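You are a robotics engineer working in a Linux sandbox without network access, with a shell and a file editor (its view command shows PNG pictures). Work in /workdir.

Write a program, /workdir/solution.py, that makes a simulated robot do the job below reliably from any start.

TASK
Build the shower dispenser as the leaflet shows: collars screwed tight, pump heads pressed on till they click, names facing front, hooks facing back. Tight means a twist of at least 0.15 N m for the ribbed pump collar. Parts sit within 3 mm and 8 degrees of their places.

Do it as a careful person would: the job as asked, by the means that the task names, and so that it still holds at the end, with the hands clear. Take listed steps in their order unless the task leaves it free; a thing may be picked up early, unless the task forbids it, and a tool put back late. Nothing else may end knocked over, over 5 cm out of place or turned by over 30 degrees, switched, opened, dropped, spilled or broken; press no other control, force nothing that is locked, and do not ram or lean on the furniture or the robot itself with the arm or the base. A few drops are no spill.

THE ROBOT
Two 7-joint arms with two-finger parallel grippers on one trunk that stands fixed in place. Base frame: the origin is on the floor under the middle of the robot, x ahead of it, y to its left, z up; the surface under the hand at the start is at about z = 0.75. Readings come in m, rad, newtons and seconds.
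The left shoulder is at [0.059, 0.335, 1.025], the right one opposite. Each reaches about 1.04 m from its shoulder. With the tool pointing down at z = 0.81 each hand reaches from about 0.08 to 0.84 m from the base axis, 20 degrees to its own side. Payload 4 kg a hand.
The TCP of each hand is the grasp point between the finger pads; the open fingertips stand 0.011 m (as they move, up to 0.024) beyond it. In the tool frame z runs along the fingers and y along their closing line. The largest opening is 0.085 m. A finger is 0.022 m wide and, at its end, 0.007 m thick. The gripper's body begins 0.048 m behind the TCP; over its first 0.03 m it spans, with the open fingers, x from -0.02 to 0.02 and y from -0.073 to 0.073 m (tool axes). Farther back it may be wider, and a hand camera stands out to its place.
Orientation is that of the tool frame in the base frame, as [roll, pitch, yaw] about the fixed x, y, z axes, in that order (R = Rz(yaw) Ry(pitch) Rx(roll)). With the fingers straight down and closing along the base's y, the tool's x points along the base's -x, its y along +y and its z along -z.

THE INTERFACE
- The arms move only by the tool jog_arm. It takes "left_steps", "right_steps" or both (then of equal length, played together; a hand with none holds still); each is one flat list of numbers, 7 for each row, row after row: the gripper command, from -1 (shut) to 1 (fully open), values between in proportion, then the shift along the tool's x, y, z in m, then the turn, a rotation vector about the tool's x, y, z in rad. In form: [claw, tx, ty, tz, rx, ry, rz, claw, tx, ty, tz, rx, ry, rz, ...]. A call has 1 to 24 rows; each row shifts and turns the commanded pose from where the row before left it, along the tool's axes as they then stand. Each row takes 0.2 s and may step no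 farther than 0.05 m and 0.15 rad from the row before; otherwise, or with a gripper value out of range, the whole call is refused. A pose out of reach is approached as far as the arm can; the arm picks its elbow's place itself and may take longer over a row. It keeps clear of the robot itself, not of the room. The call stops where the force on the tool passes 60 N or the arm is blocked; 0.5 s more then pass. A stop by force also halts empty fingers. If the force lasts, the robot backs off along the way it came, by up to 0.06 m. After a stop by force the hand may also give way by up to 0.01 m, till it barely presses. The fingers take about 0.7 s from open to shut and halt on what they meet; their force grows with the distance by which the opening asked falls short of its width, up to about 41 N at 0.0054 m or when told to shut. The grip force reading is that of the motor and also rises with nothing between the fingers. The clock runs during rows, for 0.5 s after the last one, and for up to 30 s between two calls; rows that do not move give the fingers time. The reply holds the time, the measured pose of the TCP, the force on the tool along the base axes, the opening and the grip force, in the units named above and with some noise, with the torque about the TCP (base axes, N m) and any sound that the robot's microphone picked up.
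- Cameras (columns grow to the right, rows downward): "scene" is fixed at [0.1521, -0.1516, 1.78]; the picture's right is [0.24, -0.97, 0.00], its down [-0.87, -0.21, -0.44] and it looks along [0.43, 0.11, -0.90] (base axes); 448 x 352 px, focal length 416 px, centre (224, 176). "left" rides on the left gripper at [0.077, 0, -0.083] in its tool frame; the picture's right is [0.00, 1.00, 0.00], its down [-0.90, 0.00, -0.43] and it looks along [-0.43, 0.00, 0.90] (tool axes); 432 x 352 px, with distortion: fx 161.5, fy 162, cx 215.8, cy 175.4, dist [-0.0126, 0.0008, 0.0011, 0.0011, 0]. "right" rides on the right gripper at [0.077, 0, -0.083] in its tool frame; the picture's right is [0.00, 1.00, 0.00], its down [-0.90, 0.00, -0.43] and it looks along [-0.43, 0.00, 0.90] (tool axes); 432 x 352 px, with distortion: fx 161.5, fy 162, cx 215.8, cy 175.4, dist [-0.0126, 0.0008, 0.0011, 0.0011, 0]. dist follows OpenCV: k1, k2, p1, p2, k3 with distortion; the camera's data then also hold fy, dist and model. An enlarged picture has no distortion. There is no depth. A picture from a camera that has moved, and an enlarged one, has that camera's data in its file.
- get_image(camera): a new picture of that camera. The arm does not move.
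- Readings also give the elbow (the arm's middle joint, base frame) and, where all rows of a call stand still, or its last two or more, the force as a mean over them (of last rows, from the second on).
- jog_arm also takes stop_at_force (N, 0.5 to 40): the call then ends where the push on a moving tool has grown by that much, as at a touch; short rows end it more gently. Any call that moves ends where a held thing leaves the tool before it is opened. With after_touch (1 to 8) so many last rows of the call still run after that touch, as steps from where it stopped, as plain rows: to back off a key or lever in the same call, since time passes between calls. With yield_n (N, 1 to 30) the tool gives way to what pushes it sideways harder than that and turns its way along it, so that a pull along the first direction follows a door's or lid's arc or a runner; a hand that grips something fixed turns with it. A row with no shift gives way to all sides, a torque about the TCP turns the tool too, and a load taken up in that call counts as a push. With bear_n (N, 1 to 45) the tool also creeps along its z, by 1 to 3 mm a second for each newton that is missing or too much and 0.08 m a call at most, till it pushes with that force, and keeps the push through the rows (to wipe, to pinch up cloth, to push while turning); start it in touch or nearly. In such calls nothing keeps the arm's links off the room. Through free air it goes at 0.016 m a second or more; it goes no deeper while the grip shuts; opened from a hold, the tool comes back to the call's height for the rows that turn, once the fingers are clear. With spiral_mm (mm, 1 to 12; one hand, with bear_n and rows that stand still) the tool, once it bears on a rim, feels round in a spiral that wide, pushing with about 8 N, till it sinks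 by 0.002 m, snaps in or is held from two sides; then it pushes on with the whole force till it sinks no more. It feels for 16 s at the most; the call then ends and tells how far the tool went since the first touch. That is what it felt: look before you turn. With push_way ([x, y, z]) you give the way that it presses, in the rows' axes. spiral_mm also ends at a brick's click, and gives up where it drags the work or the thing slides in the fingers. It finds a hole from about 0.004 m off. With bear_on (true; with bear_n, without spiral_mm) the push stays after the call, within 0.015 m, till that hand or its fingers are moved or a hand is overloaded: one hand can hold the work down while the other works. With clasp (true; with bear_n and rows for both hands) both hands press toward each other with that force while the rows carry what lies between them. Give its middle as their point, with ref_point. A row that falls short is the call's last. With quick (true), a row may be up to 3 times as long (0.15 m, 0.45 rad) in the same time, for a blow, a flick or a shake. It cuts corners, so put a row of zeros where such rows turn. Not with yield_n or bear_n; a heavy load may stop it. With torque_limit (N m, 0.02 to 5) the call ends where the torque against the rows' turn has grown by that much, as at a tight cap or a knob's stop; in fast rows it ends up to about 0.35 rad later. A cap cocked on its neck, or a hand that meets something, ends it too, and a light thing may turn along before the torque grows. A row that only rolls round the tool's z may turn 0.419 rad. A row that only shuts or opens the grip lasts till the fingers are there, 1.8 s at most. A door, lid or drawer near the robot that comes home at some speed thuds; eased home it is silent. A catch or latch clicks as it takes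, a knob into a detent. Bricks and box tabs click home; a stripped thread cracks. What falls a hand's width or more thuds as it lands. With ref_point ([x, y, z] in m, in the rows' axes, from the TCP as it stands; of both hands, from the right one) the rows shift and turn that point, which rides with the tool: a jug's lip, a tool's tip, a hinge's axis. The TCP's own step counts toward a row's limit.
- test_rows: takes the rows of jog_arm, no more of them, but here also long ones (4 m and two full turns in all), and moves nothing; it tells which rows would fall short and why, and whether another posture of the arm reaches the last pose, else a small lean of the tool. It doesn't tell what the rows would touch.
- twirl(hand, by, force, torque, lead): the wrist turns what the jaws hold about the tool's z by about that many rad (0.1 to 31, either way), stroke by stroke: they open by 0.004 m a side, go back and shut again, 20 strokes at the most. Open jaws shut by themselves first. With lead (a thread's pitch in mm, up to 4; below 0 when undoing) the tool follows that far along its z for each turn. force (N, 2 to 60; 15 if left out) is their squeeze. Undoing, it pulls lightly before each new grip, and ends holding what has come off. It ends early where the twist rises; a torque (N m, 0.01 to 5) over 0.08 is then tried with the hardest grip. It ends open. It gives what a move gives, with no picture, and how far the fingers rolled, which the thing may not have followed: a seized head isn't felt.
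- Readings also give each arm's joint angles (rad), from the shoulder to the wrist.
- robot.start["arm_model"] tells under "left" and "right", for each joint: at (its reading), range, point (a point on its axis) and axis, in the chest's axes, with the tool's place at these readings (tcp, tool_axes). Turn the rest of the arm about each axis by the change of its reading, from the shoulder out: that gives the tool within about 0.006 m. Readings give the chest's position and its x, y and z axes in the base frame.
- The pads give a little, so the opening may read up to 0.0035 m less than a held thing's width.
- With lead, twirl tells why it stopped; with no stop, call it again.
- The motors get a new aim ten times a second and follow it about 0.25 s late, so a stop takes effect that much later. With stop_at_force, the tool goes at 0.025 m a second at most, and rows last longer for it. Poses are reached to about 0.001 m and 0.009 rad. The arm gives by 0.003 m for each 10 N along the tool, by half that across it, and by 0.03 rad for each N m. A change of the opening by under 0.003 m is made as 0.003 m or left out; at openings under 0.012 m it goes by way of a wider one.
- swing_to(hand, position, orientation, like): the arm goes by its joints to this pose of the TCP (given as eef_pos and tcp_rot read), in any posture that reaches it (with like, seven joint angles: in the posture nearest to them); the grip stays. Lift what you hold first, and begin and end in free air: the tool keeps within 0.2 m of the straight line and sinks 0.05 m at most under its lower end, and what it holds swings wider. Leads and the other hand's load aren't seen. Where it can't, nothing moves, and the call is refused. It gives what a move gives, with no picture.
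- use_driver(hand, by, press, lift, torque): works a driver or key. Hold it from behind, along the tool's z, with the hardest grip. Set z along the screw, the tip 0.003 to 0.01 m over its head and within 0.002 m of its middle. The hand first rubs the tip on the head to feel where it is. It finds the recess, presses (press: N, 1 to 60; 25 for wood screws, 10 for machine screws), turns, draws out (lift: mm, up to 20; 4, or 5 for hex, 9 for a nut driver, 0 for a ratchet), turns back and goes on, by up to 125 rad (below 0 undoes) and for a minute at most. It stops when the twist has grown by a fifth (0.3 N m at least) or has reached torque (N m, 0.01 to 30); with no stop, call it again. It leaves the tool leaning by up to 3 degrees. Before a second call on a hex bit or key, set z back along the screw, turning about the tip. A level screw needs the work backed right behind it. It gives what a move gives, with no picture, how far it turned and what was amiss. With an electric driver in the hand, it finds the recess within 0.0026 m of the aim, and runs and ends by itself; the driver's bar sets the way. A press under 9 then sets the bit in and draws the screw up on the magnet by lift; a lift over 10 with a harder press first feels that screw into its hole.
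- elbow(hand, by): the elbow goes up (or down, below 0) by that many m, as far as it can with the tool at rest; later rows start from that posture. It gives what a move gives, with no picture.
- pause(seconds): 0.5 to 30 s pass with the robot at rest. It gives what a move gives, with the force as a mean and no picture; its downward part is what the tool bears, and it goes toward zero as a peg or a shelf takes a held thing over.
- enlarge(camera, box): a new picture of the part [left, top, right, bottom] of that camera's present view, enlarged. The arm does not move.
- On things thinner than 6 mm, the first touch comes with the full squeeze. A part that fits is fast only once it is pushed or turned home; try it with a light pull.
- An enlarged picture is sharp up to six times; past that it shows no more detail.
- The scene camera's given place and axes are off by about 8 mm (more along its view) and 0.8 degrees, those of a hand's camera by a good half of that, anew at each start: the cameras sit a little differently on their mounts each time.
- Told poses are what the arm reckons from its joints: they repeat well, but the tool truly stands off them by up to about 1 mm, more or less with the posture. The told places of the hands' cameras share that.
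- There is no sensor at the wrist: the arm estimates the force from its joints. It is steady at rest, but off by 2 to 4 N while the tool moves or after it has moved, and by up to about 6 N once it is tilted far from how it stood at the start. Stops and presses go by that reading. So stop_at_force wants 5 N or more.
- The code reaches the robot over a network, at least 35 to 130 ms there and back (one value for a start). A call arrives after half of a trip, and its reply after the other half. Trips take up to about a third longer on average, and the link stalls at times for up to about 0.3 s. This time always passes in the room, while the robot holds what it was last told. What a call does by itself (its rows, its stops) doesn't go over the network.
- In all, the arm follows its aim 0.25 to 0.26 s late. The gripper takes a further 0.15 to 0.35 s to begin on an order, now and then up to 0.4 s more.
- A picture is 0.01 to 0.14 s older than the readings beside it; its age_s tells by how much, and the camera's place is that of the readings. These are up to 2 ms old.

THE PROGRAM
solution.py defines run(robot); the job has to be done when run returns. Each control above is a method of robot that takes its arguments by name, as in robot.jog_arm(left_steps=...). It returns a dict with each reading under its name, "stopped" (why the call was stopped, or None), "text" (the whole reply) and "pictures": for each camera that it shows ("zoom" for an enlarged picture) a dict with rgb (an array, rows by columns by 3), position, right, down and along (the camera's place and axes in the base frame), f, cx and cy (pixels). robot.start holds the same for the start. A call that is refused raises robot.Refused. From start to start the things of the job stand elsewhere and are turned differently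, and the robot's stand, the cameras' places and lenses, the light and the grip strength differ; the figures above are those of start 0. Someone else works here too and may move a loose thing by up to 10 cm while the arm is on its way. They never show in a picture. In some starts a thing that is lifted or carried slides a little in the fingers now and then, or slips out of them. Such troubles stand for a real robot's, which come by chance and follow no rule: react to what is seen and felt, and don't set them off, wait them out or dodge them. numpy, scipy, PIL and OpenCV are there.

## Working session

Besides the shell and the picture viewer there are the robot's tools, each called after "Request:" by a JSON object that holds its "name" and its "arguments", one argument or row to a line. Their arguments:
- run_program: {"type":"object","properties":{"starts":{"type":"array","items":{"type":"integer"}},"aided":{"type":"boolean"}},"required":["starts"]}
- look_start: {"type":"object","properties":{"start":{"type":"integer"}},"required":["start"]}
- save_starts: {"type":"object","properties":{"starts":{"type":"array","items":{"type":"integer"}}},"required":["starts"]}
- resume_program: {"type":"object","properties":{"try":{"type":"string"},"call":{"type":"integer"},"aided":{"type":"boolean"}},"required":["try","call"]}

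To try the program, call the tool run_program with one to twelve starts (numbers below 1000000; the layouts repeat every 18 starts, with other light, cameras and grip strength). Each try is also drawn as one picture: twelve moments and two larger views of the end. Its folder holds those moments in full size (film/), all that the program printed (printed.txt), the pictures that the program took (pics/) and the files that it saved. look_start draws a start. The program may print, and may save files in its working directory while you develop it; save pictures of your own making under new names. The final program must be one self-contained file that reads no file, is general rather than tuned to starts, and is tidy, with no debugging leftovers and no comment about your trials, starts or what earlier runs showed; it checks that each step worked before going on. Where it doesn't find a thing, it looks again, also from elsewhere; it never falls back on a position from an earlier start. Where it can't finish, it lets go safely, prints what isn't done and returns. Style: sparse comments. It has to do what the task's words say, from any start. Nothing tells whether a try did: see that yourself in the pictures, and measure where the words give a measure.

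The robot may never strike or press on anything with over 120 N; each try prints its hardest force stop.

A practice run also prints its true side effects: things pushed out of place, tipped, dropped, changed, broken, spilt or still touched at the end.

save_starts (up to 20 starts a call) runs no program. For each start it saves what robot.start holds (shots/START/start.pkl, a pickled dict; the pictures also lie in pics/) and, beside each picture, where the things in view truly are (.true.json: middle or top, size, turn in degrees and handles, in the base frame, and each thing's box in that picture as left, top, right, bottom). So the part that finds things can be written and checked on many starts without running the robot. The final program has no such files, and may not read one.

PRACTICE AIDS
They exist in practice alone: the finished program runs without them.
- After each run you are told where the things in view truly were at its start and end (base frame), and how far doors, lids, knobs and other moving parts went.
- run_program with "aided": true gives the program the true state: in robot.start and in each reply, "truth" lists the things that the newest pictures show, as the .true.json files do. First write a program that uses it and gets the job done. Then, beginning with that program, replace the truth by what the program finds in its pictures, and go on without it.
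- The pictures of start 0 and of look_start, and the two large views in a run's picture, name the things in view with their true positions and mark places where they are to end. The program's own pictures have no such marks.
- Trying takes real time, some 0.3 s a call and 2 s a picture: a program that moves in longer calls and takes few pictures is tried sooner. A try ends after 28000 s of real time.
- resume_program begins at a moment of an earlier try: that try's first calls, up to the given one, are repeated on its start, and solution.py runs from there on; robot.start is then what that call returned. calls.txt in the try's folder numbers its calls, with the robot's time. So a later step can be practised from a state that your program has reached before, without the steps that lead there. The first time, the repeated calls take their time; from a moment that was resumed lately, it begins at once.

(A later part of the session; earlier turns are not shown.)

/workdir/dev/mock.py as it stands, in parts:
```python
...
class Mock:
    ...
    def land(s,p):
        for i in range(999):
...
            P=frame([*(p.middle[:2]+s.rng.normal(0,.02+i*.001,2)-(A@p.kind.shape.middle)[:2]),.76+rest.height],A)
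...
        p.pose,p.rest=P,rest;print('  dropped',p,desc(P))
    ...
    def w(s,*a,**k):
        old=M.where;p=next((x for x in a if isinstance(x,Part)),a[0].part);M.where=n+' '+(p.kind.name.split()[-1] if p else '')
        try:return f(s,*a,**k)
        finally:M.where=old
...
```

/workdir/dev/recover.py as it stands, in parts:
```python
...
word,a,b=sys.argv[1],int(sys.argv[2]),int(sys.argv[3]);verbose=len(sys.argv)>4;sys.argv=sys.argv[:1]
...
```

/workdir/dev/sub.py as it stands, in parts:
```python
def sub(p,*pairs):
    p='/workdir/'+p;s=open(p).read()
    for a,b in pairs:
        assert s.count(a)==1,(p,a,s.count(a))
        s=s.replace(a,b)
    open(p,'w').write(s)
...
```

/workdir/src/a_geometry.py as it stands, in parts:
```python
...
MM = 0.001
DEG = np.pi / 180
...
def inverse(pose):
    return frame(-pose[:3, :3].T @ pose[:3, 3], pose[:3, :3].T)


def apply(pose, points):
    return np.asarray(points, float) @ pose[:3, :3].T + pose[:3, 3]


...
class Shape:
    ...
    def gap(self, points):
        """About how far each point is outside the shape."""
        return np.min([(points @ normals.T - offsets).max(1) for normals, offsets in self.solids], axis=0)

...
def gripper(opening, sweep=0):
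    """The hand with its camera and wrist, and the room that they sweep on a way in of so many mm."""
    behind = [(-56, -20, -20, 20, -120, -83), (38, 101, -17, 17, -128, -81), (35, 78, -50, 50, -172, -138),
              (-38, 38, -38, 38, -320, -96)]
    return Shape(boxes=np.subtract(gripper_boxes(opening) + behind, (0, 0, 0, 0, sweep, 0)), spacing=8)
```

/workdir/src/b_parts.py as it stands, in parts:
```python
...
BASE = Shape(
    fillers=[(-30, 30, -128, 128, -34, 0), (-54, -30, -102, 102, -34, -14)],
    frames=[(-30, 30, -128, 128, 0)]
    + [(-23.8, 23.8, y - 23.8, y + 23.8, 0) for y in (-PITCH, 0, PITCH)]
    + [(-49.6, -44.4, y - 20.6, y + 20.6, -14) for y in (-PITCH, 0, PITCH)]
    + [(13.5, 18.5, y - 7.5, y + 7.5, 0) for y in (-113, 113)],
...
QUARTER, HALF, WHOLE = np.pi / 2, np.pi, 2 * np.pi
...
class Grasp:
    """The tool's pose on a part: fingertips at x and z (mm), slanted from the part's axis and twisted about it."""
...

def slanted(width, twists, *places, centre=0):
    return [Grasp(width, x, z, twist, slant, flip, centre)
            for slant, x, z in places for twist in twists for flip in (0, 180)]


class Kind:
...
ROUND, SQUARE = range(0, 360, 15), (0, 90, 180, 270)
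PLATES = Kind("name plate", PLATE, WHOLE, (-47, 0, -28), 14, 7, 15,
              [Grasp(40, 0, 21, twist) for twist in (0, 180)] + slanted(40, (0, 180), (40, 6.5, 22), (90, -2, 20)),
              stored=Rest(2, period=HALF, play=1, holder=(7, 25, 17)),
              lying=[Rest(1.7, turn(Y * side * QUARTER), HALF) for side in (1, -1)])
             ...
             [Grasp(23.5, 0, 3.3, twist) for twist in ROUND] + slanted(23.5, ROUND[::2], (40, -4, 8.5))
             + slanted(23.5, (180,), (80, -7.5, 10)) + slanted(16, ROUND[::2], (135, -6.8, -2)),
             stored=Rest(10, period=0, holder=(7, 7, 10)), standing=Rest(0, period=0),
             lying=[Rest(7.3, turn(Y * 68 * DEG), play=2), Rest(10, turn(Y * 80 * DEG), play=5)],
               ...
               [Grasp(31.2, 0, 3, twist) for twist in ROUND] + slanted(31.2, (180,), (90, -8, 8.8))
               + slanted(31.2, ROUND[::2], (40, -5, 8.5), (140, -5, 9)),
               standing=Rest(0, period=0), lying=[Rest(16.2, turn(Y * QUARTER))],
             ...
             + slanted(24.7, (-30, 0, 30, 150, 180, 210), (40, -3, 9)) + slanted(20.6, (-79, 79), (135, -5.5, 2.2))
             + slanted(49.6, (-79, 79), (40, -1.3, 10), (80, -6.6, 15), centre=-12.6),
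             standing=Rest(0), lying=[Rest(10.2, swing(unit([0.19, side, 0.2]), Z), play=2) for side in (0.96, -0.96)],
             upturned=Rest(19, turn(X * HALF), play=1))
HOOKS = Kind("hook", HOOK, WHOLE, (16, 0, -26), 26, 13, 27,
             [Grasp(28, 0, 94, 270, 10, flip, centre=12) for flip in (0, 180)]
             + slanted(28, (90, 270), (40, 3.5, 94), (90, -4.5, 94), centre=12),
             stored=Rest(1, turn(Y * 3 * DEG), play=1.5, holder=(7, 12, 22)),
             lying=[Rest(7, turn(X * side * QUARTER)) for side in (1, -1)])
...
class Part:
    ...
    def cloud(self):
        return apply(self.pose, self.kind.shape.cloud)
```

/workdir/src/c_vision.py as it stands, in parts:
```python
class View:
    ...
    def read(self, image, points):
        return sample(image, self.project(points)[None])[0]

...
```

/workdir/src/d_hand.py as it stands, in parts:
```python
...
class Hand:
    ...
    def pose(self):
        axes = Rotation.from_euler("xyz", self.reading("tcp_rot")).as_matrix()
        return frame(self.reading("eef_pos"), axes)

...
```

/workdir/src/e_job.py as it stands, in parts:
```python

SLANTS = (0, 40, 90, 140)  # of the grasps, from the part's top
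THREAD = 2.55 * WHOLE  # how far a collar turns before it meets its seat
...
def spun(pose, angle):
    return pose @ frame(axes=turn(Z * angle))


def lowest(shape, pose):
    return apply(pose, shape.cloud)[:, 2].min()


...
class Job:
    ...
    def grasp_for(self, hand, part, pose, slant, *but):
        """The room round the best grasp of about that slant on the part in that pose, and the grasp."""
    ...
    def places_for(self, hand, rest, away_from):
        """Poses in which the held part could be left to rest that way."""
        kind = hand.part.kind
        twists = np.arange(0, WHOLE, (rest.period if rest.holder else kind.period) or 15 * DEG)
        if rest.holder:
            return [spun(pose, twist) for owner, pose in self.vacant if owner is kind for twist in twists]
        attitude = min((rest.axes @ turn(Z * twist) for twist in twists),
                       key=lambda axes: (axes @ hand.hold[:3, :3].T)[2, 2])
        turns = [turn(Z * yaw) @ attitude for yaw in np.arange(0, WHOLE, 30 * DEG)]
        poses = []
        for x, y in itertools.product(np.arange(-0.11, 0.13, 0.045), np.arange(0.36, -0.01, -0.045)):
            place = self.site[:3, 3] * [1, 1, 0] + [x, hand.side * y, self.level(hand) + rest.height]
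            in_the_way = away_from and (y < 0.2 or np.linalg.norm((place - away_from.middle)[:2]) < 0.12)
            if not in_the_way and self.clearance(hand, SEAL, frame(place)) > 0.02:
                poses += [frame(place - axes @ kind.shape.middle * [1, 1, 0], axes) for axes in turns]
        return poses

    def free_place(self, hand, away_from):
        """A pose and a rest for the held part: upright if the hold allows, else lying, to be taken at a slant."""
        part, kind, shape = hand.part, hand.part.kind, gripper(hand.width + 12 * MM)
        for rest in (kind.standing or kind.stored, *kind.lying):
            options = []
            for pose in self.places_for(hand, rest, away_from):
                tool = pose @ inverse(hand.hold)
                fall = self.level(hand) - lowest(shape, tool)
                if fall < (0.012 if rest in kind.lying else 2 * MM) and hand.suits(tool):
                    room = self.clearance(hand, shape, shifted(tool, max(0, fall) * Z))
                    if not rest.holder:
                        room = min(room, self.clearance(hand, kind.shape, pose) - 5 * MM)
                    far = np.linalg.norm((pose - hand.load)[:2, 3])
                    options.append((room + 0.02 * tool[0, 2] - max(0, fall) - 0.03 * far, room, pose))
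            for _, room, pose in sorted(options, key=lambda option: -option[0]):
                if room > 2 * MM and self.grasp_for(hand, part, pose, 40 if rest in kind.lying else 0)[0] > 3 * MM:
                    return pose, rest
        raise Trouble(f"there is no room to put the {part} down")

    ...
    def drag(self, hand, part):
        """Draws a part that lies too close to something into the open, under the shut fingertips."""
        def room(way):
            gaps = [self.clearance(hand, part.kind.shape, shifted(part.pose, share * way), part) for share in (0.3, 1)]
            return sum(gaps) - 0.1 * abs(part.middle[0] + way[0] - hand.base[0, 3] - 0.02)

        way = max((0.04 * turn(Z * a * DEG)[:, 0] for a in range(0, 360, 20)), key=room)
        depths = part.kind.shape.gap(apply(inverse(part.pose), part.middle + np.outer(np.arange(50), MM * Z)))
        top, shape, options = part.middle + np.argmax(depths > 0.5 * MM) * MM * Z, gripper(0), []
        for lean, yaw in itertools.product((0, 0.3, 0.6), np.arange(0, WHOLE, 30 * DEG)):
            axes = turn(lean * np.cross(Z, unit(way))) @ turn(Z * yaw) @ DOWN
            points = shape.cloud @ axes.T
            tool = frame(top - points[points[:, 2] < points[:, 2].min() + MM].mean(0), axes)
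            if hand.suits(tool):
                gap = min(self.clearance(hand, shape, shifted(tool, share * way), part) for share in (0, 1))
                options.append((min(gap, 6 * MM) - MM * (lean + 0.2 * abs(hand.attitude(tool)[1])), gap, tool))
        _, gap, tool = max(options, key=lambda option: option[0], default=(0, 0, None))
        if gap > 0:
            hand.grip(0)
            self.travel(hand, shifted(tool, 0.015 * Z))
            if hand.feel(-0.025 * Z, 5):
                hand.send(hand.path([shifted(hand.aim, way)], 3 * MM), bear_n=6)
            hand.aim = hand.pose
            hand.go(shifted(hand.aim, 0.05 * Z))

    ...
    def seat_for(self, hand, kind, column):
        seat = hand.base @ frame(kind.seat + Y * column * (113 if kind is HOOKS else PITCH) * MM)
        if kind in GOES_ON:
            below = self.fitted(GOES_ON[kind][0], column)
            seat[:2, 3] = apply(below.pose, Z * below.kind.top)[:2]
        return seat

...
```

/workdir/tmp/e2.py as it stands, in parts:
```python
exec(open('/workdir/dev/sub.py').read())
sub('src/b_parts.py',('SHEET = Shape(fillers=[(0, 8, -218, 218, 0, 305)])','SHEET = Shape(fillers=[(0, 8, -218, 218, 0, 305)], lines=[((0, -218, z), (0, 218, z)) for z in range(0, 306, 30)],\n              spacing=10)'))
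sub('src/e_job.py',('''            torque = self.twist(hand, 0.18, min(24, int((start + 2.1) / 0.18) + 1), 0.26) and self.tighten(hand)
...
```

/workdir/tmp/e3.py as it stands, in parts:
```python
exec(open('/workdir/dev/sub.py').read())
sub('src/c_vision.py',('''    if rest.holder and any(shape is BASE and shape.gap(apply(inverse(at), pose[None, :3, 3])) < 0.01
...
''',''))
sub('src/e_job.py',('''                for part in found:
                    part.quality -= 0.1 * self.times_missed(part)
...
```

```bash
cd /workdir && cat dev/mock.py dev/recover.py dev/build.py dev/tail.py dev/sub.py
```

```text
# kinematic mock: checks control flow, row limits and clearances with vision replaced by the truth
# usage: mock.py LAYOUT[:kindword:seed] ...   (kindword: that kind is dropped once on its way)
exec(open('/workdir/dev/plan_test.py').read())
import copy,warnings;warnings.simplefilter('ignore')
class Mock:
    class Refused(Exception): pass
    def __init__(s,n,drop=None,seed=0):
        s.w=scene(n);s.r=dict(Rob(n).start);s.r.pop('pictures',None);s.start=dict(s.r);s.calls=0;s.pics=0;s.held={};s.worst={};s.where='';s.rows=0;s.hs={}
        s.T={h:frame(s.r[h+'_eef_pos'],Rotation.from_euler('xyz',s.r[h+'_tcp_rot']).as_matrix()) for h in('left','right')};s.open={'left':.085,'right':.085};s.spin=0
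        s.drop=drop;s.rng=np.random.default_rng(int(seed));s.carry=0;s.skip=s.rng.integers(2);s.homes=[(p.kind,p.pose[:3,3].copy()) for p in s.w.parts if p.rest.holder]
    def contact(s,h):
        if h in s.held:
            p,hold=s.held[h];P=s.T[h]@hold;b=apply(inverse(s.w.left.base),P[:3,3])
            if abs(b[1])<.125 and abs(b[0])<.06: return b[2]<p.kind.seat[2]+(.008 if p.kind is COLLARS else 0)
            if any(k is p.kind and np.linalg.norm((P[:3,3]-a)[:2])<.004 for k,a in s.homes): return P[2,3]<.76+p.kind.stored.height
            return min(lowest(p.kind.shape,P),lowest(gripper(s.open[h]),s.T[h])+.0007)<.7605
        if s.open[h]<.005:
            tip=apply(s.T[h],[[x,0,.024] for x in ((0,) if s.T[h][2,2]<-.99 else (-.011,0,.011))])
            return BASE.gap(apply(inverse(s.w.left.base),tip)).min()<0 or tip[:,2].min()<.76 or any(p.kind.shape.gap(apply(inverse(p.pose),tip)).min()<0 for p in s.w.parts)
    def land(s,p):
        for i in range(999):
            rest=[r for r in (*p.kind.lying[:1 if p.kind is SEALS else 2],p.kind.standing,p.kind.upturned) if r];rest=rest[s.rng.integers(len(rest))];A=turn(Z*s.rng.uniform(0,7))@rest.axes
            P=frame([*(p.middle[:2]+s.rng.normal(0,.02+i*.001,2)-(A@p.kind.shape.middle)[:2]),.76+rest.height],A)
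            if s.w.clearance(s.w.left,p.kind.shape,P,p)>.003: break
        p.pose,p.rest=P,rest;print('  dropped',p,desc(P))
    def jog_arm(s,left_steps=None,right_steps=None,**o):
        h='left' if left_steps else 'right';rows=np.reshape(left_steps or right_steps,(-1,7));s.calls+=1;stop=None;s.r['heard']=''
        assert len(rows)<=24
        for r in rows:
            s.rows+=1
            assert np.linalg.norm(r[1:4])<=.05 and (np.linalg.norm(r[4:])<=.15 or np.linalg.norm(r[1:6])<1e-6 and abs(r[6])<=.419),r
            want=(r[0]+1)*.0425;T=s.T[h]
            if h in s.held and want>s.open[h]:
                p=s.held.pop(h)[0];s.spin=0 if s.spin>15.7 else s.spin;s.carry=0
                if s.where.startswith('put_down') and lowest(p.kind.shape,p.pose)>.762 and not any(k is p.kind and np.linalg.norm((p.pose[:3,3]-a)[:2])<.004 for k,a in s.homes): print('  falls %.1f'%(lowest(p.kind.shape,p.pose)*1000-760));p.pose=shifted(p.pose,(.76-lowest(p.kind.shape,p.pose))*Z)
                if s.where.startswith('put_down'): print('  put down',p,desc(p.pose),'tool',desc(T))
            if h not in s.held:
                was=s.open[h];s.open[h]=want
                if want<.019 and was>want:
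                    for p in s.w.parts:
                        if p.kind.shape.gap(apply(inverse(p.pose),apply(T,[[x,y,z] for z in np.arange(0,.0235,.001) for x in np.arange(-.011,.012,.002) for y in ((0,) if p.kind not in (HOOKS,HEADS) else (-.012,0,.012))]))).min()<0: s.held[h]=(p,inverse(T)@p.pose);s.open[h]=getattr(J[0],h).width
            if o.get('bear_n')==6:
                p=min(s.w.parts,key=lambda p:np.linalg.norm(p.middle-apply(T,.024*Z)));p.pose=shifted(p.pose,T[:3,:3]@r[1:4])
                if r is rows[0] or not getattr(s,'dr',0)==s.calls: s.dr=s.calls;print('  drag',p,desc(T))
            if 'torque_limit' in o:
                s.spin+=r[6]
                if s.spin>15.7+o['torque_limit']: stop='torque';break
            for k in range(8):
                if 'stop_at_force' in o and np.linalg.norm(r[4:])<1e-6:
                    s.T[h]=shifted(T,T[:3,:3]@r[1:4]*(k+1)/8)
                    if s.contact(h): stop='touch';s.r['heard']='snap' if o['stop_at_force']>20 else '';break
            if not stop: s.T[h]=T@frame(r[1:4],turn(r[4:]))
            pts=apply(s.T[h],gripper(s.open[h]).cloud)
            if h in s.held:
                p,hold=s.held[h];p.pose=s.T[h]@hold
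                if 'stop_at_force' not in o and 'bear_n' not in o and not s.where.startswith(('lower','pick','screw')): pts=np.vstack([pts,p.cloud])
                s.carry+=s.where.startswith('travel')
                if s.where.startswith('travel'): s.hs.setdefault(p.kind.name.split()[-1],[]).append((p.cloud[:,2].min()-.76,p.middle[0]))
                if s.drop and p.kind.name.endswith(s.drop) and s.carry==getattr(s,"at",9):
                    s.carry+=1;s.skip-=1
                    if s.skip<0: s.drop=None;s.land(p);del s.held[h];s.open[h]=want;s.carry=0;stop='it has left the tool'
            H=getattr(s.w,h);key=(s.where,'REACH');s.worst[key]=min(s.worst.get(key,1),.738-np.linalg.norm(s.T[h][:3,3]-.3095*s.T[h][:3,2]-H.shoulder)+.012*s.where.startswith('trav'))
            key=(s.where,'FLOOR');s.worst[key]=min(s.worst.get(key,1),apply(s.T[h],gripper(s.open[h]).cloud)[:,2].min()-.76)
            for q,(sh,at) in zip([str(p) for p in s.w.parts]+['base','sheet'],s.w.obstacles(s.w.left)):
                if h in s.held and at is s.held[h][0].pose: continue
                g=sh.gap(apply(inverse(at),pts)).min();key=(s.where,q.split()[-1]);s.worst[key]=min(s.worst.get(key,1),g)
            if stop:break
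        for h in s.T:
            s.r[h+'_eef_pos']=s.T[h][:3,3].copy();s.r[h+'_tcp_rot']=Rotation.from_matrix(s.T[h][:3,:3]).as_euler('xyz');s.r[h+'_opening']=s.open[h]
            H=s.w.left if h=='left' else s.w.right;s.r[h+'_joint angles']=[0]*6+[2.5-H.side*H.attitude(s.T[h])[1]]
        s.r['right_ft_torque']=[0,0,.13+max(0,s.spin-15.7)]
        return dict(s.r,stopped=stop,text='')
    def pause(s,seconds): return dict(s.r,stopped=None,text='')
    def enlarge(s,camera,box):
        s.pics+=1;C=s.T[camera]@Hand.CAMERA
        return dict(s.r,pictures=dict(zoom=dict(rgb=np.random.randint(90,110,(88,108,3),np.uint8),position=C[:3,3],right=C[:3,0],down=C[:3,1],along=C[:3,2],f=40,cx=54,cy=44)))
def fit(shape,pose,*a,**k): return M.w.left.base.copy() if shape is BASE else pose
def support(*a,**k): return .8
def colour_share(*a,**k): return 1
def candidates(*a,**k): return [(1,M.w.left.base.copy())]
def held_pose(kind,hold,view): return hold,.8
def spot(kind,level,views,low,high,colour=None,others=(),*a,**k):
    return [copy.copy(p) for p in M.w.parts if p.kind is kind and p.colour==colour and (p.middle[:2]>low).all() and (p.middle[:2]<high).all() and not any(sh is kind.shape and np.linalg.norm((at-p.pose)[:3,3])<.012 for sh,at in others)]
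lettering=lambda *a:(-1,.025)
Job.read_leaflet=lambda s,h:('orange','green','blue')
J=[0];_ji=Job.__init__
def ji(s,r): _ji(s,r);J[0]=s
Job.__init__=ji
def tag(n):
    f=getattr(Job,n)
    def w(s,*a,**k):
        old=M.where;p=next((x for x in a if isinstance(x,Part)),a[0].part);M.where=n+' '+(p.kind.name.split()[-1] if p else '')
        try:return f(s,*a,**k)
        finally:M.where=old
    setattr(Job,n,w)
for n in('travel','pick','put','lower_in','screw','press','put_down','calibrate','drag'):tag(n)
for a in sys.argv[1:]:
    a=a.split(':');M=Mock(int(a[0]),*a[1:]);t=time.time();run(M)
    print('  heights',{k:(len(v),int(1000*np.median(np.array(v)[:,0])),int(1000*np.min(np.array(v)[:,1]))) for k,v in M.hs.items()})
    print(a,'calls',M.calls,'rows',M.rows,'pics',M.pics,'%.0fs'%(time.time()-t),{' / '.join(k):round(v*1000) for k,v in M.worst.items() if v<(.012 if k[0].startswith('trav') else .002) and not(k[0].startswith(('press','calib')) and v>-.001)},flush=True)
# recover.py KINDWORD seed0 seed1 : mock from just before that kind's step until the dropped part is fitted
import sys,io,contextlib
word,a,b=sys.argv[1],int(sys.argv[2]),int(sys.argv[3]);verbose=len(sys.argv)>4;sys.argv=sys.argv[:1]
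exec(open('/workdir/dev/mock.py').read())
for seed in range(a,b):
    M=Mock(seed%18,word,seed);M.skip=0;j=Job(M);j.site=j.left.base=j.right.base=M.w.left.base.copy();j.order=('orange','green','blue')
    first=next(i for i,(k,c) in enumerate(STEPS) if k.name.endswith(word));n=first+M.rng.integers(2 if word=='hook' else 3);M.carryat=0
    for k,c in STEPS[:n]:
        p=min([p for p in M.w.parts if p.kind is k and p.colour==j.colour_for(k,c) and not p.seated],key=lambda p:abs(p.middle[1]-j.site[1,3]))
        if p.rest.holder: j.vacant.append((k,frame([*apply(p.pose,Z*p.rest.hidden/2)[:2],.76+p.rest.height],turn(Z*heading(p.pose)))));M.w.vacant.append(j.vacant[-1])
        p.in_base=frame(k.seat+Y*c*(113 if k is HOOKS else PITCH)*MM);p.pose=j.site@p.in_base;p.column=c
    j.parts=[copy.copy(p) for p in M.w.parts];j.steps=STEPS[n:];k,c=STEPS[n];h=j.hand_for(k);M.at=M.rng.integers(3,14);out=io.StringIO();t=time.time();res='ok'
    with contextlib.redirect_stdout(out):
        try:
            j.park(j.left);j.park(j.right)
            while j.steps and j.steps[0][0] is k: j.mount_part(h,*j.steps[0]);del j.steps[0]
        except Trouble as e: res='FAIL '+str(e)
    L=out.getvalue().split('\n');bad={' / '.join(k):round(v*1000) for k,v in M.worst.items() if v<(.004 if k[0].startswith('trav') else -.0015) and not k[0].startswith(('press','calib'))}
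    print(word,seed,res,'downs',sum('put down' in l for l in L),'drags',sum('drag' in l for l in L),'looks',sum('Looking' in l for l in L),'%.0fs'%(time.time()-t),bad or '',next((l[9:] for l in L if 'dropped' in l),'') if res!='ok' or bad else '',flush=True)
    if verbose: print('\n'.join(L[:25]))
import glob,sys
s=''.join(open(f).read() for f in sorted(glob.glob('/workdir/src/*.py')))
if 'final' not in sys.argv: s+=open('/workdir/dev/tail.py').read()
for f in sys.argv[1:]:
    if f!='final': s+=open(f).read()
compile(s,'s','exec');open('/workdir/solution.py','w').write(s)


# ---- dev logging ----
import pickle as _pk, time as _tm
np.set_printoptions(precision=1, suppress=True, linewidth=200)
_LOG = {'views': [], 'fits': [], 'truth': [], 'calls': []}; _S = {'calls': 0, 'depth': 0, 'last': None}
_NAMES = {id(v): k for k, v in list(globals().items()) if isinstance(v, Shape)}
def _d(T):
    if T is None: return 'None'
    return '[%.1f %.1f %.1f|%.1f %.1f %.1f]' % (*(T[:3, 3] * 1000), *(Rotation.from_matrix(T[:3, :3]).as_euler('xyz') / DEG))
def _f(x):
    if isinstance(x, Part): return f'{x}{_d(x.pose)}q{x.quality:.2f}'
    if isinstance(x, Hand): return x.name[0]
    if isinstance(x, Kind): return x.name
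    if isinstance(x, np.ndarray): return _d(x) if x.shape == (4, 4) else (str(x * 1000) if x.size < 7 else '..')
    if isinstance(x, (list, tuple)): return '(' + ' '.join(_f(v) for v in x[:5]) + ')'
    if isinstance(x, float): return '%.4f' % x
    if isinstance(x, (View, Rest, Shape)): return type(x).__name__[0]
    return str(x)
_OUT = open('log.txt', 'w')
def _say(*a): _OUT.write('%d/%d ' % (_S['calls'], len(_LOG['views'])) + ' ' * _S['depth'] + ' '.join(map(str, a)) + '\n'); _OUT.flush()
_init = View.__init__
def _vinit(self, picture, mount, tool, opening):
    _init(self, picture, mount, tool, opening); self.n = len(_LOG['views'])
    _LOG['views'].append(dict(pic={k: v for k, v in picture.items() if k != 'rgb'}, mount=mount, tool=tool, opening=opening))
View.__init__ = _vinit
_sup = support
def support(shape, pose, views, floor=-np.inf, others=()):
    q = _sup(shape, pose, views, floor, others)
    _LOG['fits'].append(dict(shape=_NAMES.get(id(shape)), pose=pose, views=[v.n for v in views], floor=floor, q=q)); return q
_spot = spot
def spot(kind, *a, **k):
    t = _tm.process_time(); r = _spot(kind, *a, **k); _say('spot %.1fs' % (_tm.process_time() - t), _f(r[:5])); return r
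class _Rob:
    def __init__(s, r): s.r = r; s.start = r.start; s.Refused = r.Refused
    def __getattr__(s, n):
        def call(**k):
            rep = getattr(s.r, n)(**k); _S['calls'] += 1
            if n == 'enlarge':
                _LOG['truth'].append(rep.get('truth'))
            h = k.get('hand') or ('left' if 'left_steps' in k else 'right')
            extra = [l[:200] for l in rep['text'].split('\n') if not l.startswith(('left_', 'right_', 'chest', 'clock', 'left joints', 'right joints', 'truth', 'stops so far'))] if n != 'enlarge' else []
            if 'torque_limit' in k: extra = ['STOP' if rep['stopped'] else '', 'T%.2f yaw%.0f' % (rep[h + '_ft_torque'][2], rep[h + '_tcp_rot'][2] / DEG)] + extra[1 if rep['stopped'] else 0:]
            _LOG['calls'].append({q: rep.get(q) for q in [h + w for w in ('_eef_pos', '_tcp_rot', '_opening', '_contact_force', '_joint angles', '_grip_force')] + ['clock', 'stopped']})
            if extra or 'stop_at_force' in k and k['stop_at_force'] > 10:
                _say('>', n, k.get('stop_at_force', ''), np.array(rep[h + '_eef_pos']) * 1000, 'w%.1f' % (rep[h + '_opening'] * 1000), 'F', rep[h + '_contact_force'], ['touch' if 'changed by as much' in l else l for l in extra])
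            return rep
        return call
def _wrap(cls, name, before=False):
    fn = getattr(cls, name)
    def w(self, *a, **k):
        if before: _say('*' + name, *map(_f, a), 't=%.0f' % self.link.readings.get('clock', 0))
        _S['depth'] += 1
        try: r = fn(self, *a, **k)
        except Trouble as e:
            _say('!!', name, e, 'w%.1f' % (a[0].opening * 1000), _d(a[0].pose)); raise
        finally: _S['depth'] -= 1
        h = a[0]
        if name == 'look_in_hand': _say('LIH', h.part, 'q%.2f' % h.part.quality, _d(h.hold), 'w%.1f' % (h.opening * 1000))
        elif name == 'aim_at': _say('seat', _d(r))
        elif name == 'lower_in': _say('lower_in over %.1f' % (self.height_over(h, a[1]) * 1000), 'off', (h.load - a[1])[:2, 3] * 1000)
        elif name == 'screw': _say('screw over %.1f' % (self.height_over(h, a[1]) * 1000))
        elif name == 'check_base': _say('base', r, 'q%.2f' % _LOG['fits'][-1]['q'], _d(h.base))
        elif not before: _say(name, *map(_f, a[1:]), '->', _f(r))
        if name in ('look_in_hand', 'inspect', 'look_closely') and _LOG['truth'] and _LOG['truth'][-1]:
            _q, _p = (h.part, h.load) if name == 'look_in_hand' else (a[1], a[1].pose)
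            _m = apply(_p, _q.kind.shape.middle); _t = _LOG['truth'][-1]
            _t = _t['things'] if isinstance(_t, dict) else _t
            _t = min(_t, key=lambda t: np.linalg.norm(t['centre'] - _m) + (_q.kind.name.split()[-1] != t['name'].split()[-1]))
            _say('   true-est', _t['name'], (_t['centre'] - _m) * 1000, 'yaw', _t['yaw'], 'tilt', _t['tilt'])
        if name == 'calibrate': _say('mount', h.mount * 1000, 'base', _d(h.base))
        return r
    setattr(cls, name, w)
for _n in ('calibrate', 'read_leaflet', 'look_closely', 'look_in_hand', 'inspect', 'lower_in', 'screw', 'check_base', 'press', 'aim_at', 'free_place', 'find_top'): _wrap(Job, _n)
for _n in ('mount_part', 'pick', 'put', 'search', 'put_down', 'survey'): _wrap(Job, _n, True)
_run = run
def run(robot):
    t = _tm.time()
    try: _run(_Rob(robot))
    finally:
        _pk.dump(_LOG, open('log.pkl', 'wb')); print('real %.0f cpu %.0f' % (_tm.time() - t, _tm.process_time()))
def sub(p,*pairs):
    p='/workdir/'+p;s=open(p).read()
    for a,b in pairs:
        assert s.count(a)==1,(p,a,s.count(a))
        s=s.replace(a,b)
    open(p,'w').write(s)
def cut(p,a,b,new):
    "replace from the start of a up to the start of b (None = end)"
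    p='/workdir/'+p;s=open(p).read();assert s.count(a)==1,(a,s.count(a));i=s.index(a);k=len(s) if b is None else s.index(b,i+1)
    open(p,'w').write(s[:i]+new+s[k:])
```

```bash
cd /workdir && cat dev/plan_test.py | head -60; export OMP_NUM_THREADS=1; python3 dev/recover.py plate 2 4 v
```

```text
# true layouts for offline checks
exec(open('/workdir/dev/lib.py').read())
import json,time
class Rob:
    def __init__(s,n): s.start=pickle.load(open(f'/workdir/shots/{n}/start.pkl','rb'))
def scene(n):
    T={}
    for f in glob.glob(f'/workdir/shots/{n}/pics/*.true.json'):
        for t in json.load(open(f))['things']: T[(t['name'],tuple(t['centre']))]=t
    by=[t['centre'][1] for t in T.values() if t['name']=='orange name plate'][0]-.18
    j=Job(Rob(n));j.site=j.left.base=j.right.base=frame([.541,by,.794])
    for t in T.values():
        if 'bottle' in t['name']:
            rest=BOTTLES.lying[0] if t['tilt']>80 else BOTTLES.standing
            A=turn(Z*t['yaw']*DEG)@rest.axes
            j.parts.append(Part(BOTTLES,frame(t['centre']-A@[0,0,.043],A),rest,1,t['name'].split()[0]))
    for c,y in (('orange',.18),('blue',.26),('green',.34)):
        j.parts+=[Part(PLATES,frame([.455,by+y,.762]),PLATES.stored,1,c),Part(SEALS,frame([.535,by+y,.77]),SEALS.stored,1)]
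    for y in (.19,.27,.35):
        j.parts+=[Part(k,frame([x,by-y,z]),k.rests(False)[0],1) for k,x,z in((PUMPS,.44,.762),(HEADS,.52,.76),(COLLARS,.59,.76))]
    j.parts+=[Part(HOOKS,frame([.665,by-y,.761],turn(Y*3*DEG)),HOOKS.stored,1) for y in (.23,.31)]
    return j
plate 2 FAIL a name plate can't be fitted downs 35 drags 7 looks 9 29s   blue name plate 437.1 207.5 761.7 | 33.4 90.0 0.0
  dropped blue name plate 437.1 207.5 761.7 | 33.4 90.0 0.0
Looking again, as the blue name plate has slipped out.
Looking again, as the blue name plate can't be got at.
  put down blue name plate 602.0 269.3 762.1 | -60.0 90.0 0.0 tool 612.0 286.6 782.4 | 180.0 0.0 60.0
  put down blue name plate 671.7 276.0 762.1 | -150.0 90.0 0.0 tool 637.8 295.5 782.5 | 180.0 -50.0 -30.0
  put down blue name plate 671.7 276.0 762.1 | -150.0 90.0 0.0 tool 637.8 295.5 782.5 | -180.0 -50.0 -30.0
  put down blue name plate 671.7 276.0 762.0 | -150.0 90.0 0.0 tool 637.8 295.5 782.5 | -180.0 -50.0 -30.0
  put down blue name plate 671.7 276.0 762.2 | -150.0 90.0 0.0 tool 637.8 295.5 782.7 | 180.0 -50.0 -30.0
  drag blue name plate 656.0 285.0 787.8 | -180.0 0.0 180.0
Looking again, as the blue name plate can't be got at.
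  put down blue name plate 671.7 275.9 762.0 | -150.0 90.0 0.0 tool 637.8 295.5 782.9 | -180.0 -50.0 -30.0
  put down blue name plate 671.7 276.0 762.2 | -150.0 90.0 0.0 tool 637.8 295.5 782.7 | -180.0 -50.0 -30.0
  put down blue name plate 671.7 276.0 762.2 | -150.0 90.0 0.0 tool 637.8 295.5 782.5 | -180.0 -50.0 -30.0
  put down blue name plate 671.7 276.0 762.1 | -150.0 90.0 0.0 tool 637.8 295.5 782.5 | -180.0 -50.0 -30.0
  put down blue name plate 671.7 276.0 762.1 | -150.0 90.0 0.0 tool 637.8 295.5 782.5 | -180.0 -50.0 -30.0
  drag blue name plate 656.0 285.0 787.6 | 180.0 -0.0 -180.0
Looking again, as the blue name plate can't be got at.
  put down blue name plate 671.7 276.0 762.0 | -150.0 90.0 0.0 tool 637.8 295.5 782.9 | -180.0 -50.0 -30.0
  put down blue name plate 671.7 276.0 762.2 | -150.0 90.0 0.0 tool 637.8 295.5 782.7 | -180.0 -50.0 -30.0
  put down blue name plate 671.7 276.0 762.2 | -150.0 90.0 0.0 tool 637.8 295.5 782.5 | -180.0 -50.0 -30.0
  put down blue name plate 671.7 276.0 762.1 | -150.0 90.0 0.0 tool 637.8 295.5 782.5 | -180.0 -50.0 -30.0
  put down blue name plate 671.7 276.0 762.1 | -150.0 90.0 0.0 tool 637.8 295.5 782.5 | -180.0 -50.0 -30.0
  drag blue name plate 656.0 285.0 787.6 | 180.0 -0.0 -180.0
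Looking again, as the blue name plate can't be got at.
  put down blue name plate 671.7 276.0 762.0 | -150.0 90.0 0.0 tool 637.8 295.5 782.9 | -180.0 -50.0 -30.0
plate 3 FAIL a name plate can't be fitted downs 35 drags 8 looks 9 31s   blue name plate 475.5 263.8 761.7 | 38.6 90.0 0.0
  dropped blue name plate 475.5 263.8 761.7 | 38.6 90.0 0.0
Looking again, as the blue name plate has slipped out.
  drag blue name plate 489.6 252.5 787.4 | 180.0 0.0 180.0
Looking again, as the blue name plate can't be got at.
  put down blue name plate 665.0 220.7 762.1 | 120.0 90.0 0.0 tool 655.1 203.4 782.4 | -180.0 0.0 -120.0
  put down blue name plate 449.1 70.0 762.1 | -180.0 90.0 0.0 tool 410.0 70.0 782.5 | -180.0 -50.0 -0.0
  put down blue name plate 449.1 70.0 762.1 | 180.0 90.0 0.0 tool 410.0 70.0 782.5 | -180.0 -50.0 -0.0
  put down blue name plate 449.1 70.0 762.0 | -180.0 90.0 0.0 tool 410.0 70.0 782.5 | -180.0 -50.0 -0.0
  put down blue name plate 449.1 70.0 762.2 | -180.0 90.0 0.0 tool 410.0 70.0 782.7 | -180.0 -50.0 -0.0
  drag blue name plate 431.0 70.0 787.8 | -180.0 0.0 -180.0
Looking again, as the blue name plate can't be got at.
  put down blue name plate 449.1 70.0 762.0 | 180.0 90.0 0.0 tool 410.0 70.0 782.9 | 180.0 -50.0 0.0
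  put down blue name plate 449.1 70.0 762.2 | 180.0 90.0 0.0 tool 410.0 70.0 782.7 | 180.0 -50.0 0.0
  put down blue name plate 449.1 70.0 762.2 | 180.0 90.0 0.0 tool 410.0 70.0 782.5 | -180.0 -50.0 0.0
  put down blue name plate 449.1 70.0 762.1 | -180.0 90.0 0.0 tool 410.0 70.0 782.5 | -180.0 -50.0 -0.0
  put down blue name plate 449.1 70.0 762.1 | -180.0 90.0 0.0 tool 410.0 70.0 782.5 | -180.0 -50.0 -0.0
  drag blue name plate 431.0 70.0 787.6 | -180.0 -0.0 -180.0
Looking again, as the blue name plate can't be got at.
  put down blue name plate 449.1 70.0 762.0 | -180.0 90.0 0.0 tool 410.0 70.0 782.9 | -180.0 -50.0 -0.0
  put down blue name plate 449.1 70.0 762.2 | 180.0 90.0 0.0 tool 410.0 70.0 782.7 | -180.0 -50.0 -0.0
  put down blue name plate 449.1 70.0 762.2 | 180.0 90.0 0.0 tool 410.0 70.0 782.5 | -180.0 -50.0 0.0
  put down blue name plate 449.1 70.0 762.1 | 180.0 90.0 0.0 tool 410.0 70.0 782.5 | -180.0 -50.0 0.0
  put down blue name plate 449.1 70.0 762.1 | 180.0 90.0 0.0 tool 410.0 70.0 782.5 | -180.0 -50.0 0.0
  drag blue name plate 431.0 70.0 787.6 | 180.0 -0.0 -180.0
Looking again, as the blue name plate can't be got at.
```

```bash
cd /workdir && export OMP_NUM_THREADS=1 && cat > tmp/e.py <<'EOF'
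exec(open('/workdir/dev/sub.py').read())
sub('src/b_parts.py',
('''def slanted(width, twists, *places, centre=0):
    return [Grasp(width, x, z, twist, slant, flip, centre)
            for slant, x, z in places for twist in twists for flip in (0, 180)]
''','''def slanted(width, twists, *places, centre=0):
    """A grasp from below serves to lay the part on its side, where the camera has to be on top."""
    return [Grasp(width, x, z, twist, slant, flip, centre)
            for slant, x, z in places for twist in twists for flip in ((0,) if slant > 90 else (0, 180))]
'''))
sub('src/e_job.py',
('''        twists = np.arange(0, WHOLE, (rest.period if rest.holder else kind.period) or 15 * DEG)
        if rest.holder:
            return [spun(pose, twist) for owner, pose in self.vacant if owner is kind for twist in twists]
''','''        twists = np.arange(0, WHOLE, kind.period or 15 * DEG)
        if rest.holder:
            holders = [pose for owner, pose in self.vacant if owner is kind]
            if kind in (PLATES, HOOKS):
                holders, twists = [*holders, self.seat_for(hand, *self.steps[0])], (0, HALF)
            return [spun(pose, twist) for pose in holders for twist in twists]
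'''),
('''        depths = part.kind.shape.gap(apply(inverse(part.pose), part.middle + np.outer(np.arange(50), MM * Z)))
        top, shape, options = part.middle + np.argmax(depths > 0.5 * MM) * MM * Z, gripper(0), []
''','''        heights, shape, options = part.cloud[:, 2], gripper(0), []
        top = np.r_[part.cloud[heights > heights.max() - 2 * MM, :2].mean(0), heights.max()]
'''))
sub('dev/mock.py',
("if abs(b[1])<.125 and abs(b[0])<.06: return","if abs(b[1])<.125 and abs(b[0])<.06 and P[2,2]>.9: return"),
("if s.where.startswith('put_down') and lowest(p.kind.shape,p.pose)>.762 and not","if s.where.startswith('put_down') and lowest(p.kind.shape,p.pose)>.762 and BASE.gap(apply(inverse(s.w.left.base),p.pose[None,:3,3]))[0]>0 and not"))
EOF
python3 tmp/e.py && (for k in plate seal collar hook; do python3 dev/recover.py $k 0 18; done > tmp/m1.txt 2>&1 &) ; for k in head pump bottle; do python3 dev/recover.py $k 0 18; done > tmp/m2.txt 2>&1; sleep 20; grep -v 'ok downs [0-3] drags 0 looks [0-2] [0-9]*s *$' tmp/m1.txt tmp/m2.txt | cut -c1-230; wc -l tmp/m?.txt
```

```text
tmp/m1.txt:plate 0 ok downs 3 drags 2 looks 3 4s  
tmp/m1.txt:plate 1 ok downs 2 drags 1 looks 2 3s  
tmp/m1.txt:plate 3 ok downs 2 drags 1 looks 2 3s  
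tmp/m1.txt:plate 5 ok downs 2 drags 1 looks 2 3s  
tmp/m1.txt:plate 7 ok downs 2 drags 1 looks 2 3s {'travel  / seal': 3, 'drag plate / plate': -2}  green name plate 511.1 134.0 761.7 | -2.1 90.0 0.0
tmp/m1.txt:plate 8 ok downs 3 drags 3 looks 4 5s  
tmp/m1.txt:plate 10 ok downs 2 drags 1 looks 2 3s  
tmp/m1.txt:plate 12 ok downs 1 drags 1 looks 2 3s  
tmp/m1.txt:plate 16 ok downs 3 drags 3 looks 4 4s  
tmp/m1.txt:plate 17 ok downs 2 drags 1 looks 2 2s  
tmp/m1.txt:seal 2 ok downs 2 drags 1 looks 2 5s  
tmp/m1.txt:seal 8 ok downs 2 drags 1 looks 2 4s  
tmp/m1.txt:collar 1 FAIL there is no room to put the collar down downs 0 drags 2 looks 3 3s   collar 561.0 -177.0 777.5 | 180.0 0.0 -122.2
tmp/m1.txt:collar 5 ok downs 2 drags 0 looks 1 5s {'travel collar / collar': 1}  collar 609.4 -278.8 777.5 | -180.0 0.0 -153.3
tmp/m1.txt:collar 7 FAIL there is no room to put the collar down downs 0 drags 1 looks 2 2s   collar 549.9 -181.4 777.5 | 180.0 0.0 -48.9
tmp/m1.txt:collar 8 FAIL there is no room to put the collar down downs 0 drags 0 looks 1 2s   collar 614.0 -337.8 777.5 | 180.0 0.0 127.8
tmp/m1.txt:collar 9 ok downs 1 drags 1 looks 2 4s  
tmp/m1.txt:collar 10 ok downs 2 drags 0 looks 1 5s {'travel collar / collar': -7}  collar 598.6 -305.4 776.2 | 27.7 90.0 0.0
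tmp/m1.txt:collar 12 FAIL a collar can't be fitted downs 0 drags 0 looks 17 14s   collar 635.5 128.5 777.5 | 180.0 0.0 75.9
tmp/m1.txt:collar 13 FAIL a collar can't be fitted downs 0 drags 6 looks 9 5s   collar 602.4 -87.1 777.5 | 180.0 0.0 -34.7
tmp/m1.txt:collar 15 FAIL there is no room to put the collar down downs 0 drags 1 looks 2 2s   collar 582.3 -202.6 777.5 | 180.0 0.0 138.1
tmp/m2.txt:head 1 ok downs 2 drags 3 looks 4 6s  
tmp/m2.txt:head 5 ok downs 2 drags 0 looks 1 4s {'travel head / head': 2}  pump head 506.8 -283.5 779.0 | -180.0 0.0 -153.3
tmp/m2.txt:head 6 ok downs 1 drags 1 looks 2 4s  
tmp/m2.txt:head 7 FAIL a pump head can't be fitted downs 0 drags 8 looks 9 5s   pump head 508.4 -185.4 779.0 | 180.0 0.0 -48.9
tmp/m2.txt:head 8 FAIL a pump head can't be fitted downs 0 drags 8 looks 9 5s   pump head 495.1 -327.1 779.0 | 180.0 0.0 127.8
tmp/m2.txt:head 9 FAIL a pump head can't be fitted downs 0 drags 8 looks 9 5s   pump head 541.1 -179.4 779.0 | 180.0 0.0 -14.9
tmp/m2.txt:head 10 ok downs 2 drags 0 looks 1 5s {'travel head / head': -4, ' / head': -2}  pump head 534.3 -306.9 770.2 | 78.2 -11.0 -36.7
tmp/m2.txt:head 11 FAIL a pump head can't be fitted downs 0 drags 8 looks 9 5s   pump head 451.8 -148.9 779.0 | 180.0 0.0 -21.0
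tmp/m2.txt:head 12 FAIL a pump head can't be fitted downs 0 drags 1 looks 9 5s   pump head 617.2 91.3 779.0 | 180.0 0.0 20.7
tmp/m2.txt:head 13 ok downs 2 drags 4 looks 5 7s  
tmp/m2.txt:head 14 ok downs 2 drags 1 looks 2 5s  
tmp/m2.txt:head 15 FAIL a pump head can't be fitted downs 0 drags 8 looks 9 5s   pump head 492.0 -200.5 779.0 | 180.0 0.0 138.1
tmp/m2.txt:head 16 ok downs 2 drags 1 looks 2 5s  
tmp/m2.txt:head 17 ok downs 1 drags 1 looks 2 3s  
tmp/m2.txt:pump 0 ok downs 2 drags 3 looks 4 5s  
tmp/m2.txt:pump 2 ok downs 2 drags 1 looks 2 5s  
tmp/m2.txt:pump 4 ok downs 2 drags 2 looks 3 4s  
tmp/m2.txt:pump 5 FAIL a pump can't be fitted downs 0 drags 0 looks 9 6s   pump 503.0 -255.6 762.6 | 0.0 82.7 -153.3
tmp/m2.txt:pump 7 ok downs 2 drags 1 looks 2 4s  
tmp/m2.txt:pump 9 ok downs 2 drags 2 looks 3 4s  
tmp/m2.txt:pump 12 ok downs 2 drags 1 looks 2 5s  
tmp/m2.txt:pump 13 ok downs 2 drags 1 looks 2 4s  
tmp/m2.txt:pump 14 ok downs 1 drags 2 looks 3 3s  
tmp/m2.txt:pump 15 ok downs 2 drags 2 looks 3 4s  
tmp/m2.txt:pump 16 ok downs 2 drags 1 looks 2 4s  
tmp/m2.txt:bottle 1 ok downs 0 drags 0 looks 1 1s {'travel bottle / bottle': -9}  green bottle 614.9 -6.9 760.0 | 0.0 0.0 57.8
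tmp/m2.txt:bottle 2 ok downs 2 drags 0 looks 1 3s {'travel bottle / bottle': -4}  blue bottle 412.7 424.1 783.0 | 33.4 90.0 0.0
tmp/m2.txt:bottle 3 ok downs 2 drags 0 looks 1 3s {'travel bottle / bottle': -17}  blue bottle 527.0 459.2 783.0 | 38.6 90.0 0.0
tmp/m2.txt:bottle 4 ok downs 0 drags 0 looks 1 1s {'travel bottle / bottle': -14}  orange bottle 654.2 82.6 760.0 | 0.0 0.0 31.5
tmp/m2.txt:bottle 5 ok downs 0 drags 0 looks 1 1s {'travel bottle / bottle': -16, ' / bottle': -3}  orange bottle 667.7 324.7 760.0 | 0.0 0.0 -153.3
tmp/m2.txt:bottle 6 ok downs 2 drags 0 looks 1 3s {'pick bottle / FLOOR': -4, 'travel bottle / bottle': -7}  green bottle 675.3 -59.6 783.0 | -148.0 90.0 0.0
tmp/m2.txt:bottle 7 ok downs 0 drags 0 looks 1 1s {'travel bottle / bottle': -19, ' / bottle': -2}  green bottle 623.2 -22.8 760.0 | 0.0 0.0 -48.9
tmp/m2.txt:bottle 8 ok downs 0 drags 0 looks 1 2s {'travel  / bottle': -1, 'pick bottle / FLOOR': -4, 'travel bottle / bottle': -16, ' / bottle': -17}  blue bottle 570.3 312.7 760.0 | 0.0 0.0 127.8
tmp/m2.txt:bottle 9 ok downs 1 drags 0 looks 1 2s {'travel bottle / bottle': -17}  orange bottle 674.7 228.7 783.0 | 118.1 90.0 0.0
tmp/m2.txt:bottle 10 ok downs 2 drags 0 looks 1 3s {'travel bottle / bottle': -13}  orange bottle 607.7 331.8 783.0 | 27.7 90.0 0.0
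tmp/m2.txt:bottle 11 ok downs 1 drags 0 looks 1 2s {'travel bottle / bottle': -4}  blue bottle 563.4 140.5 760.0 | 0.0 0.0 -37.1
tmp/m2.txt:bottle 12 FAIL a bottle can't be fitted downs 0 drags 8 looks 9 5s {'travel bottle / bottle': -7}  blue bottle 494.1 334.5 783.0 | 91.1 90.0 0.0
tmp/m2.txt:bottle 15 ok downs 0 drags 0 looks 1 1s {'travel bottle / bottle': -16, ' / bottle': -3}  orange bottle 622.3 144.9 760.0 | 0.0 0.0 138.1
tmp/m2.txt:bottle 17 ok downs 1 drags 0 looks 1 2s {'travel bottle / bottle': -18}  orange bottle 647.4 280.5 783.0 | 136.3 90.0 0.0
  62 tmp/m1.txt
  54 tmp/m2.txt
 116 total
```

```bash
cd /workdir && export OMP_NUM_THREADS=1 && cat > tmp/e.py <<'EOF'
exec(open('/workdir/dev/sub.py').read())
sub('src/b_parts.py',
('''flip in ((0,) if slant > 90 else (0, 180))]''','''flip in ((0,) if 90 < slant < 180 else (0, 180))]'''),
('''+ slanted(16, ROUND[::2], (135, -6.8, -2)),''','''+ slanted(16, ROUND[::2], (135, -6.8, -2))
             + slanted(23.5, ROUND[:12], (180, 0, 9)),'''),
('''(40, -5, 8.5), (140, -5, 9)),''','''(40, -5, 8.5), (140, -5, 9), (180, 0, 14.5)),'''),
('''+ slanted(49.6, (-79, 79), (40, -1.3, 10), (80, -6.6, 15), centre=-12.6),''','''+ slanted(49.6, (-79, 79), (40, -1.3, 10), (80, -6.6, 15), centre=-12.6)
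             + slanted(24.7, (-30, 0, 30), (180, 0, 17)),'''))
sub('src/e_job.py',
('SLANTS = (0, 40, 90, 140)','SLANTS = (0, 40, 90, 140, 180)'),
('''        """A pose and a rest for the held part: upright if the hold allows, else lying, to be taken at a slant."""
''','''        """A pose and a rest for the held part from which it can be taken again, as near upright as the hold allows."""
'''),
('''        for rest in (kind.standing or kind.stored, *kind.lying):
            options = []
            for pose in self.places_for(hand, rest, away_from):
''','''        for rest, slant in ((kind.standing or kind.stored, 0), *((rest, slant) for slant in (40, 90) for rest in kind.lying),
                            (kind.upturned, 140)):
            options = []
            for pose in self.places_for(hand, rest, away_from) if rest else ():
'''),
("self.grasp_for(hand, part, pose, 40 if rest in kind.lying else 0)[0]","self.grasp_for(hand, part, pose, slant)[0]"))
sub('dev/mock.py',("s.drop=None;s.land(p);","s.drop=None;pts=pts[:1]+1;s.land(p);"))
EOF
python3 tmp/e.py && (for k in seal collar bottle; do python3 dev/recover.py $k 0 18; done > tmp/m1.txt 2>&1 &) ; for k in head hook; do python3 dev/recover.py $k 0 18; done > tmp/m2.txt 2>&1; sleep 45; grep -v 'ok downs [0-3] drags 0 looks [0-2] [0-9]*s *$' tmp/m1.txt tmp/m2.txt | cut -c1-230; wc -l tmp/m?.txt
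```

```text
tmp/m2.txt:head 6 ok downs 1 drags 1 looks 2 4s  
tmp/m2.txt:head 8 ok downs 3 drags 0 looks 1 7s {'travel  / hook': -1}  pump head 495.1 -327.1 779.0 | 180.0 0.0 127.8
tmp/m2.txt:head 9 ok downs 3 drags 1 looks 2 7s  
tmp/m2.txt:head 10 ok downs 2 drags 0 looks 1 5s {' / head': -2}  pump head 534.3 -306.9 770.2 | 78.2 -11.0 -36.7
tmp/m2.txt:head 14 ok downs 2 drags 1 looks 2 5s  
tmp/m2.txt:head 16 ok downs 2 drags 1 looks 2 5s  
tmp/m2.txt:head 17 ok downs 1 drags 1 looks 2 3s  
tmp/m2.txt:hook 9 FAIL a hook can't be fitted downs 0 drags 0 looks 9 6s {'drag hook / hook': -2}  hook 560.1 -232.3 767.0 | -90.0 0.0 -14.9
tmp/m2.txt:hook 12 FAIL a hook can't be fitted downs 0 drags 0 looks 17 13s   hook 708.6 112.1 767.0 | -90.0 0.0 75.9
  28 tmp/m1.txt
  36 tmp/m2.txt
  64 totalgrep: tmp/m1.txt: binary file matches
```

```bash
cd /workdir && export OMP_NUM_THREADS=1; pgrep -fa recover; grep -av 'ok downs [0-3] drags 0 looks [0-2] [0-9]*s *$' tmp/m1.txt | tr -d '\000' | cut -c1-230; python3 dev/recover.py hook 9 10 v;  python3 dev/recover.py head 8 9 v
```

```text
seal 2 ok downs 2 drags 1 looks 2 4s  
collar 1 FAIL a collar can't be fitted downs 40 drags 8 looks 9 113s   collar 561.0 -177.0 777.5 | 180.0 0.0 -122.2
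hook 9 FAIL a hook can't be fitted downs 0 drags 0 looks 9 6s {'drag hook / hook': -2}  hook 560.1 -232.3 767.0 | -90.0 0.0 -14.9
  dropped hook 560.1 -232.3 767.0 | -90.0 0.0 -14.9
Looking again, as the hook has slipped out.
Looking again, as the hook can't be got at.
Looking again, as the hook can't be got at.
Looking again, as the hook can't be got at.
Looking again, as the hook can't be got at.
Looking again, as the hook can't be got at.
Looking again, as the hook can't be got at.
Looking again, as the hook can't be got at.
Looking again, as no hook is found.

head 8 ok downs 3 drags 0 looks 1 7s {'travel  / hook': -1}  pump head 495.1 -327.1 779.0 | 180.0 0.0 127.8
  dropped pump head 495.1 -327.1 779.0 | 180.0 0.0 127.8
Looking again, as the pump head has slipped out.
  put down pump head 418.6 -215.0 779.5 | 180.0 0.0 180.0 tool 418.6 -215.0 786.4 | 180.0 0.0 -150.0
  falls 3.8
  put down pump head 642.1 -222.7 770.1 | 78.2 -11.0 171.1 tool 638.9 -238.8 782.3 | -179.7 -56.6 78.6
  put down pump head 604.8 -339.3 760.4 | -0.0 -0.0 120.0 tool 599.5 -354.2 786.9 | -180.0 -40.0 19.0
```

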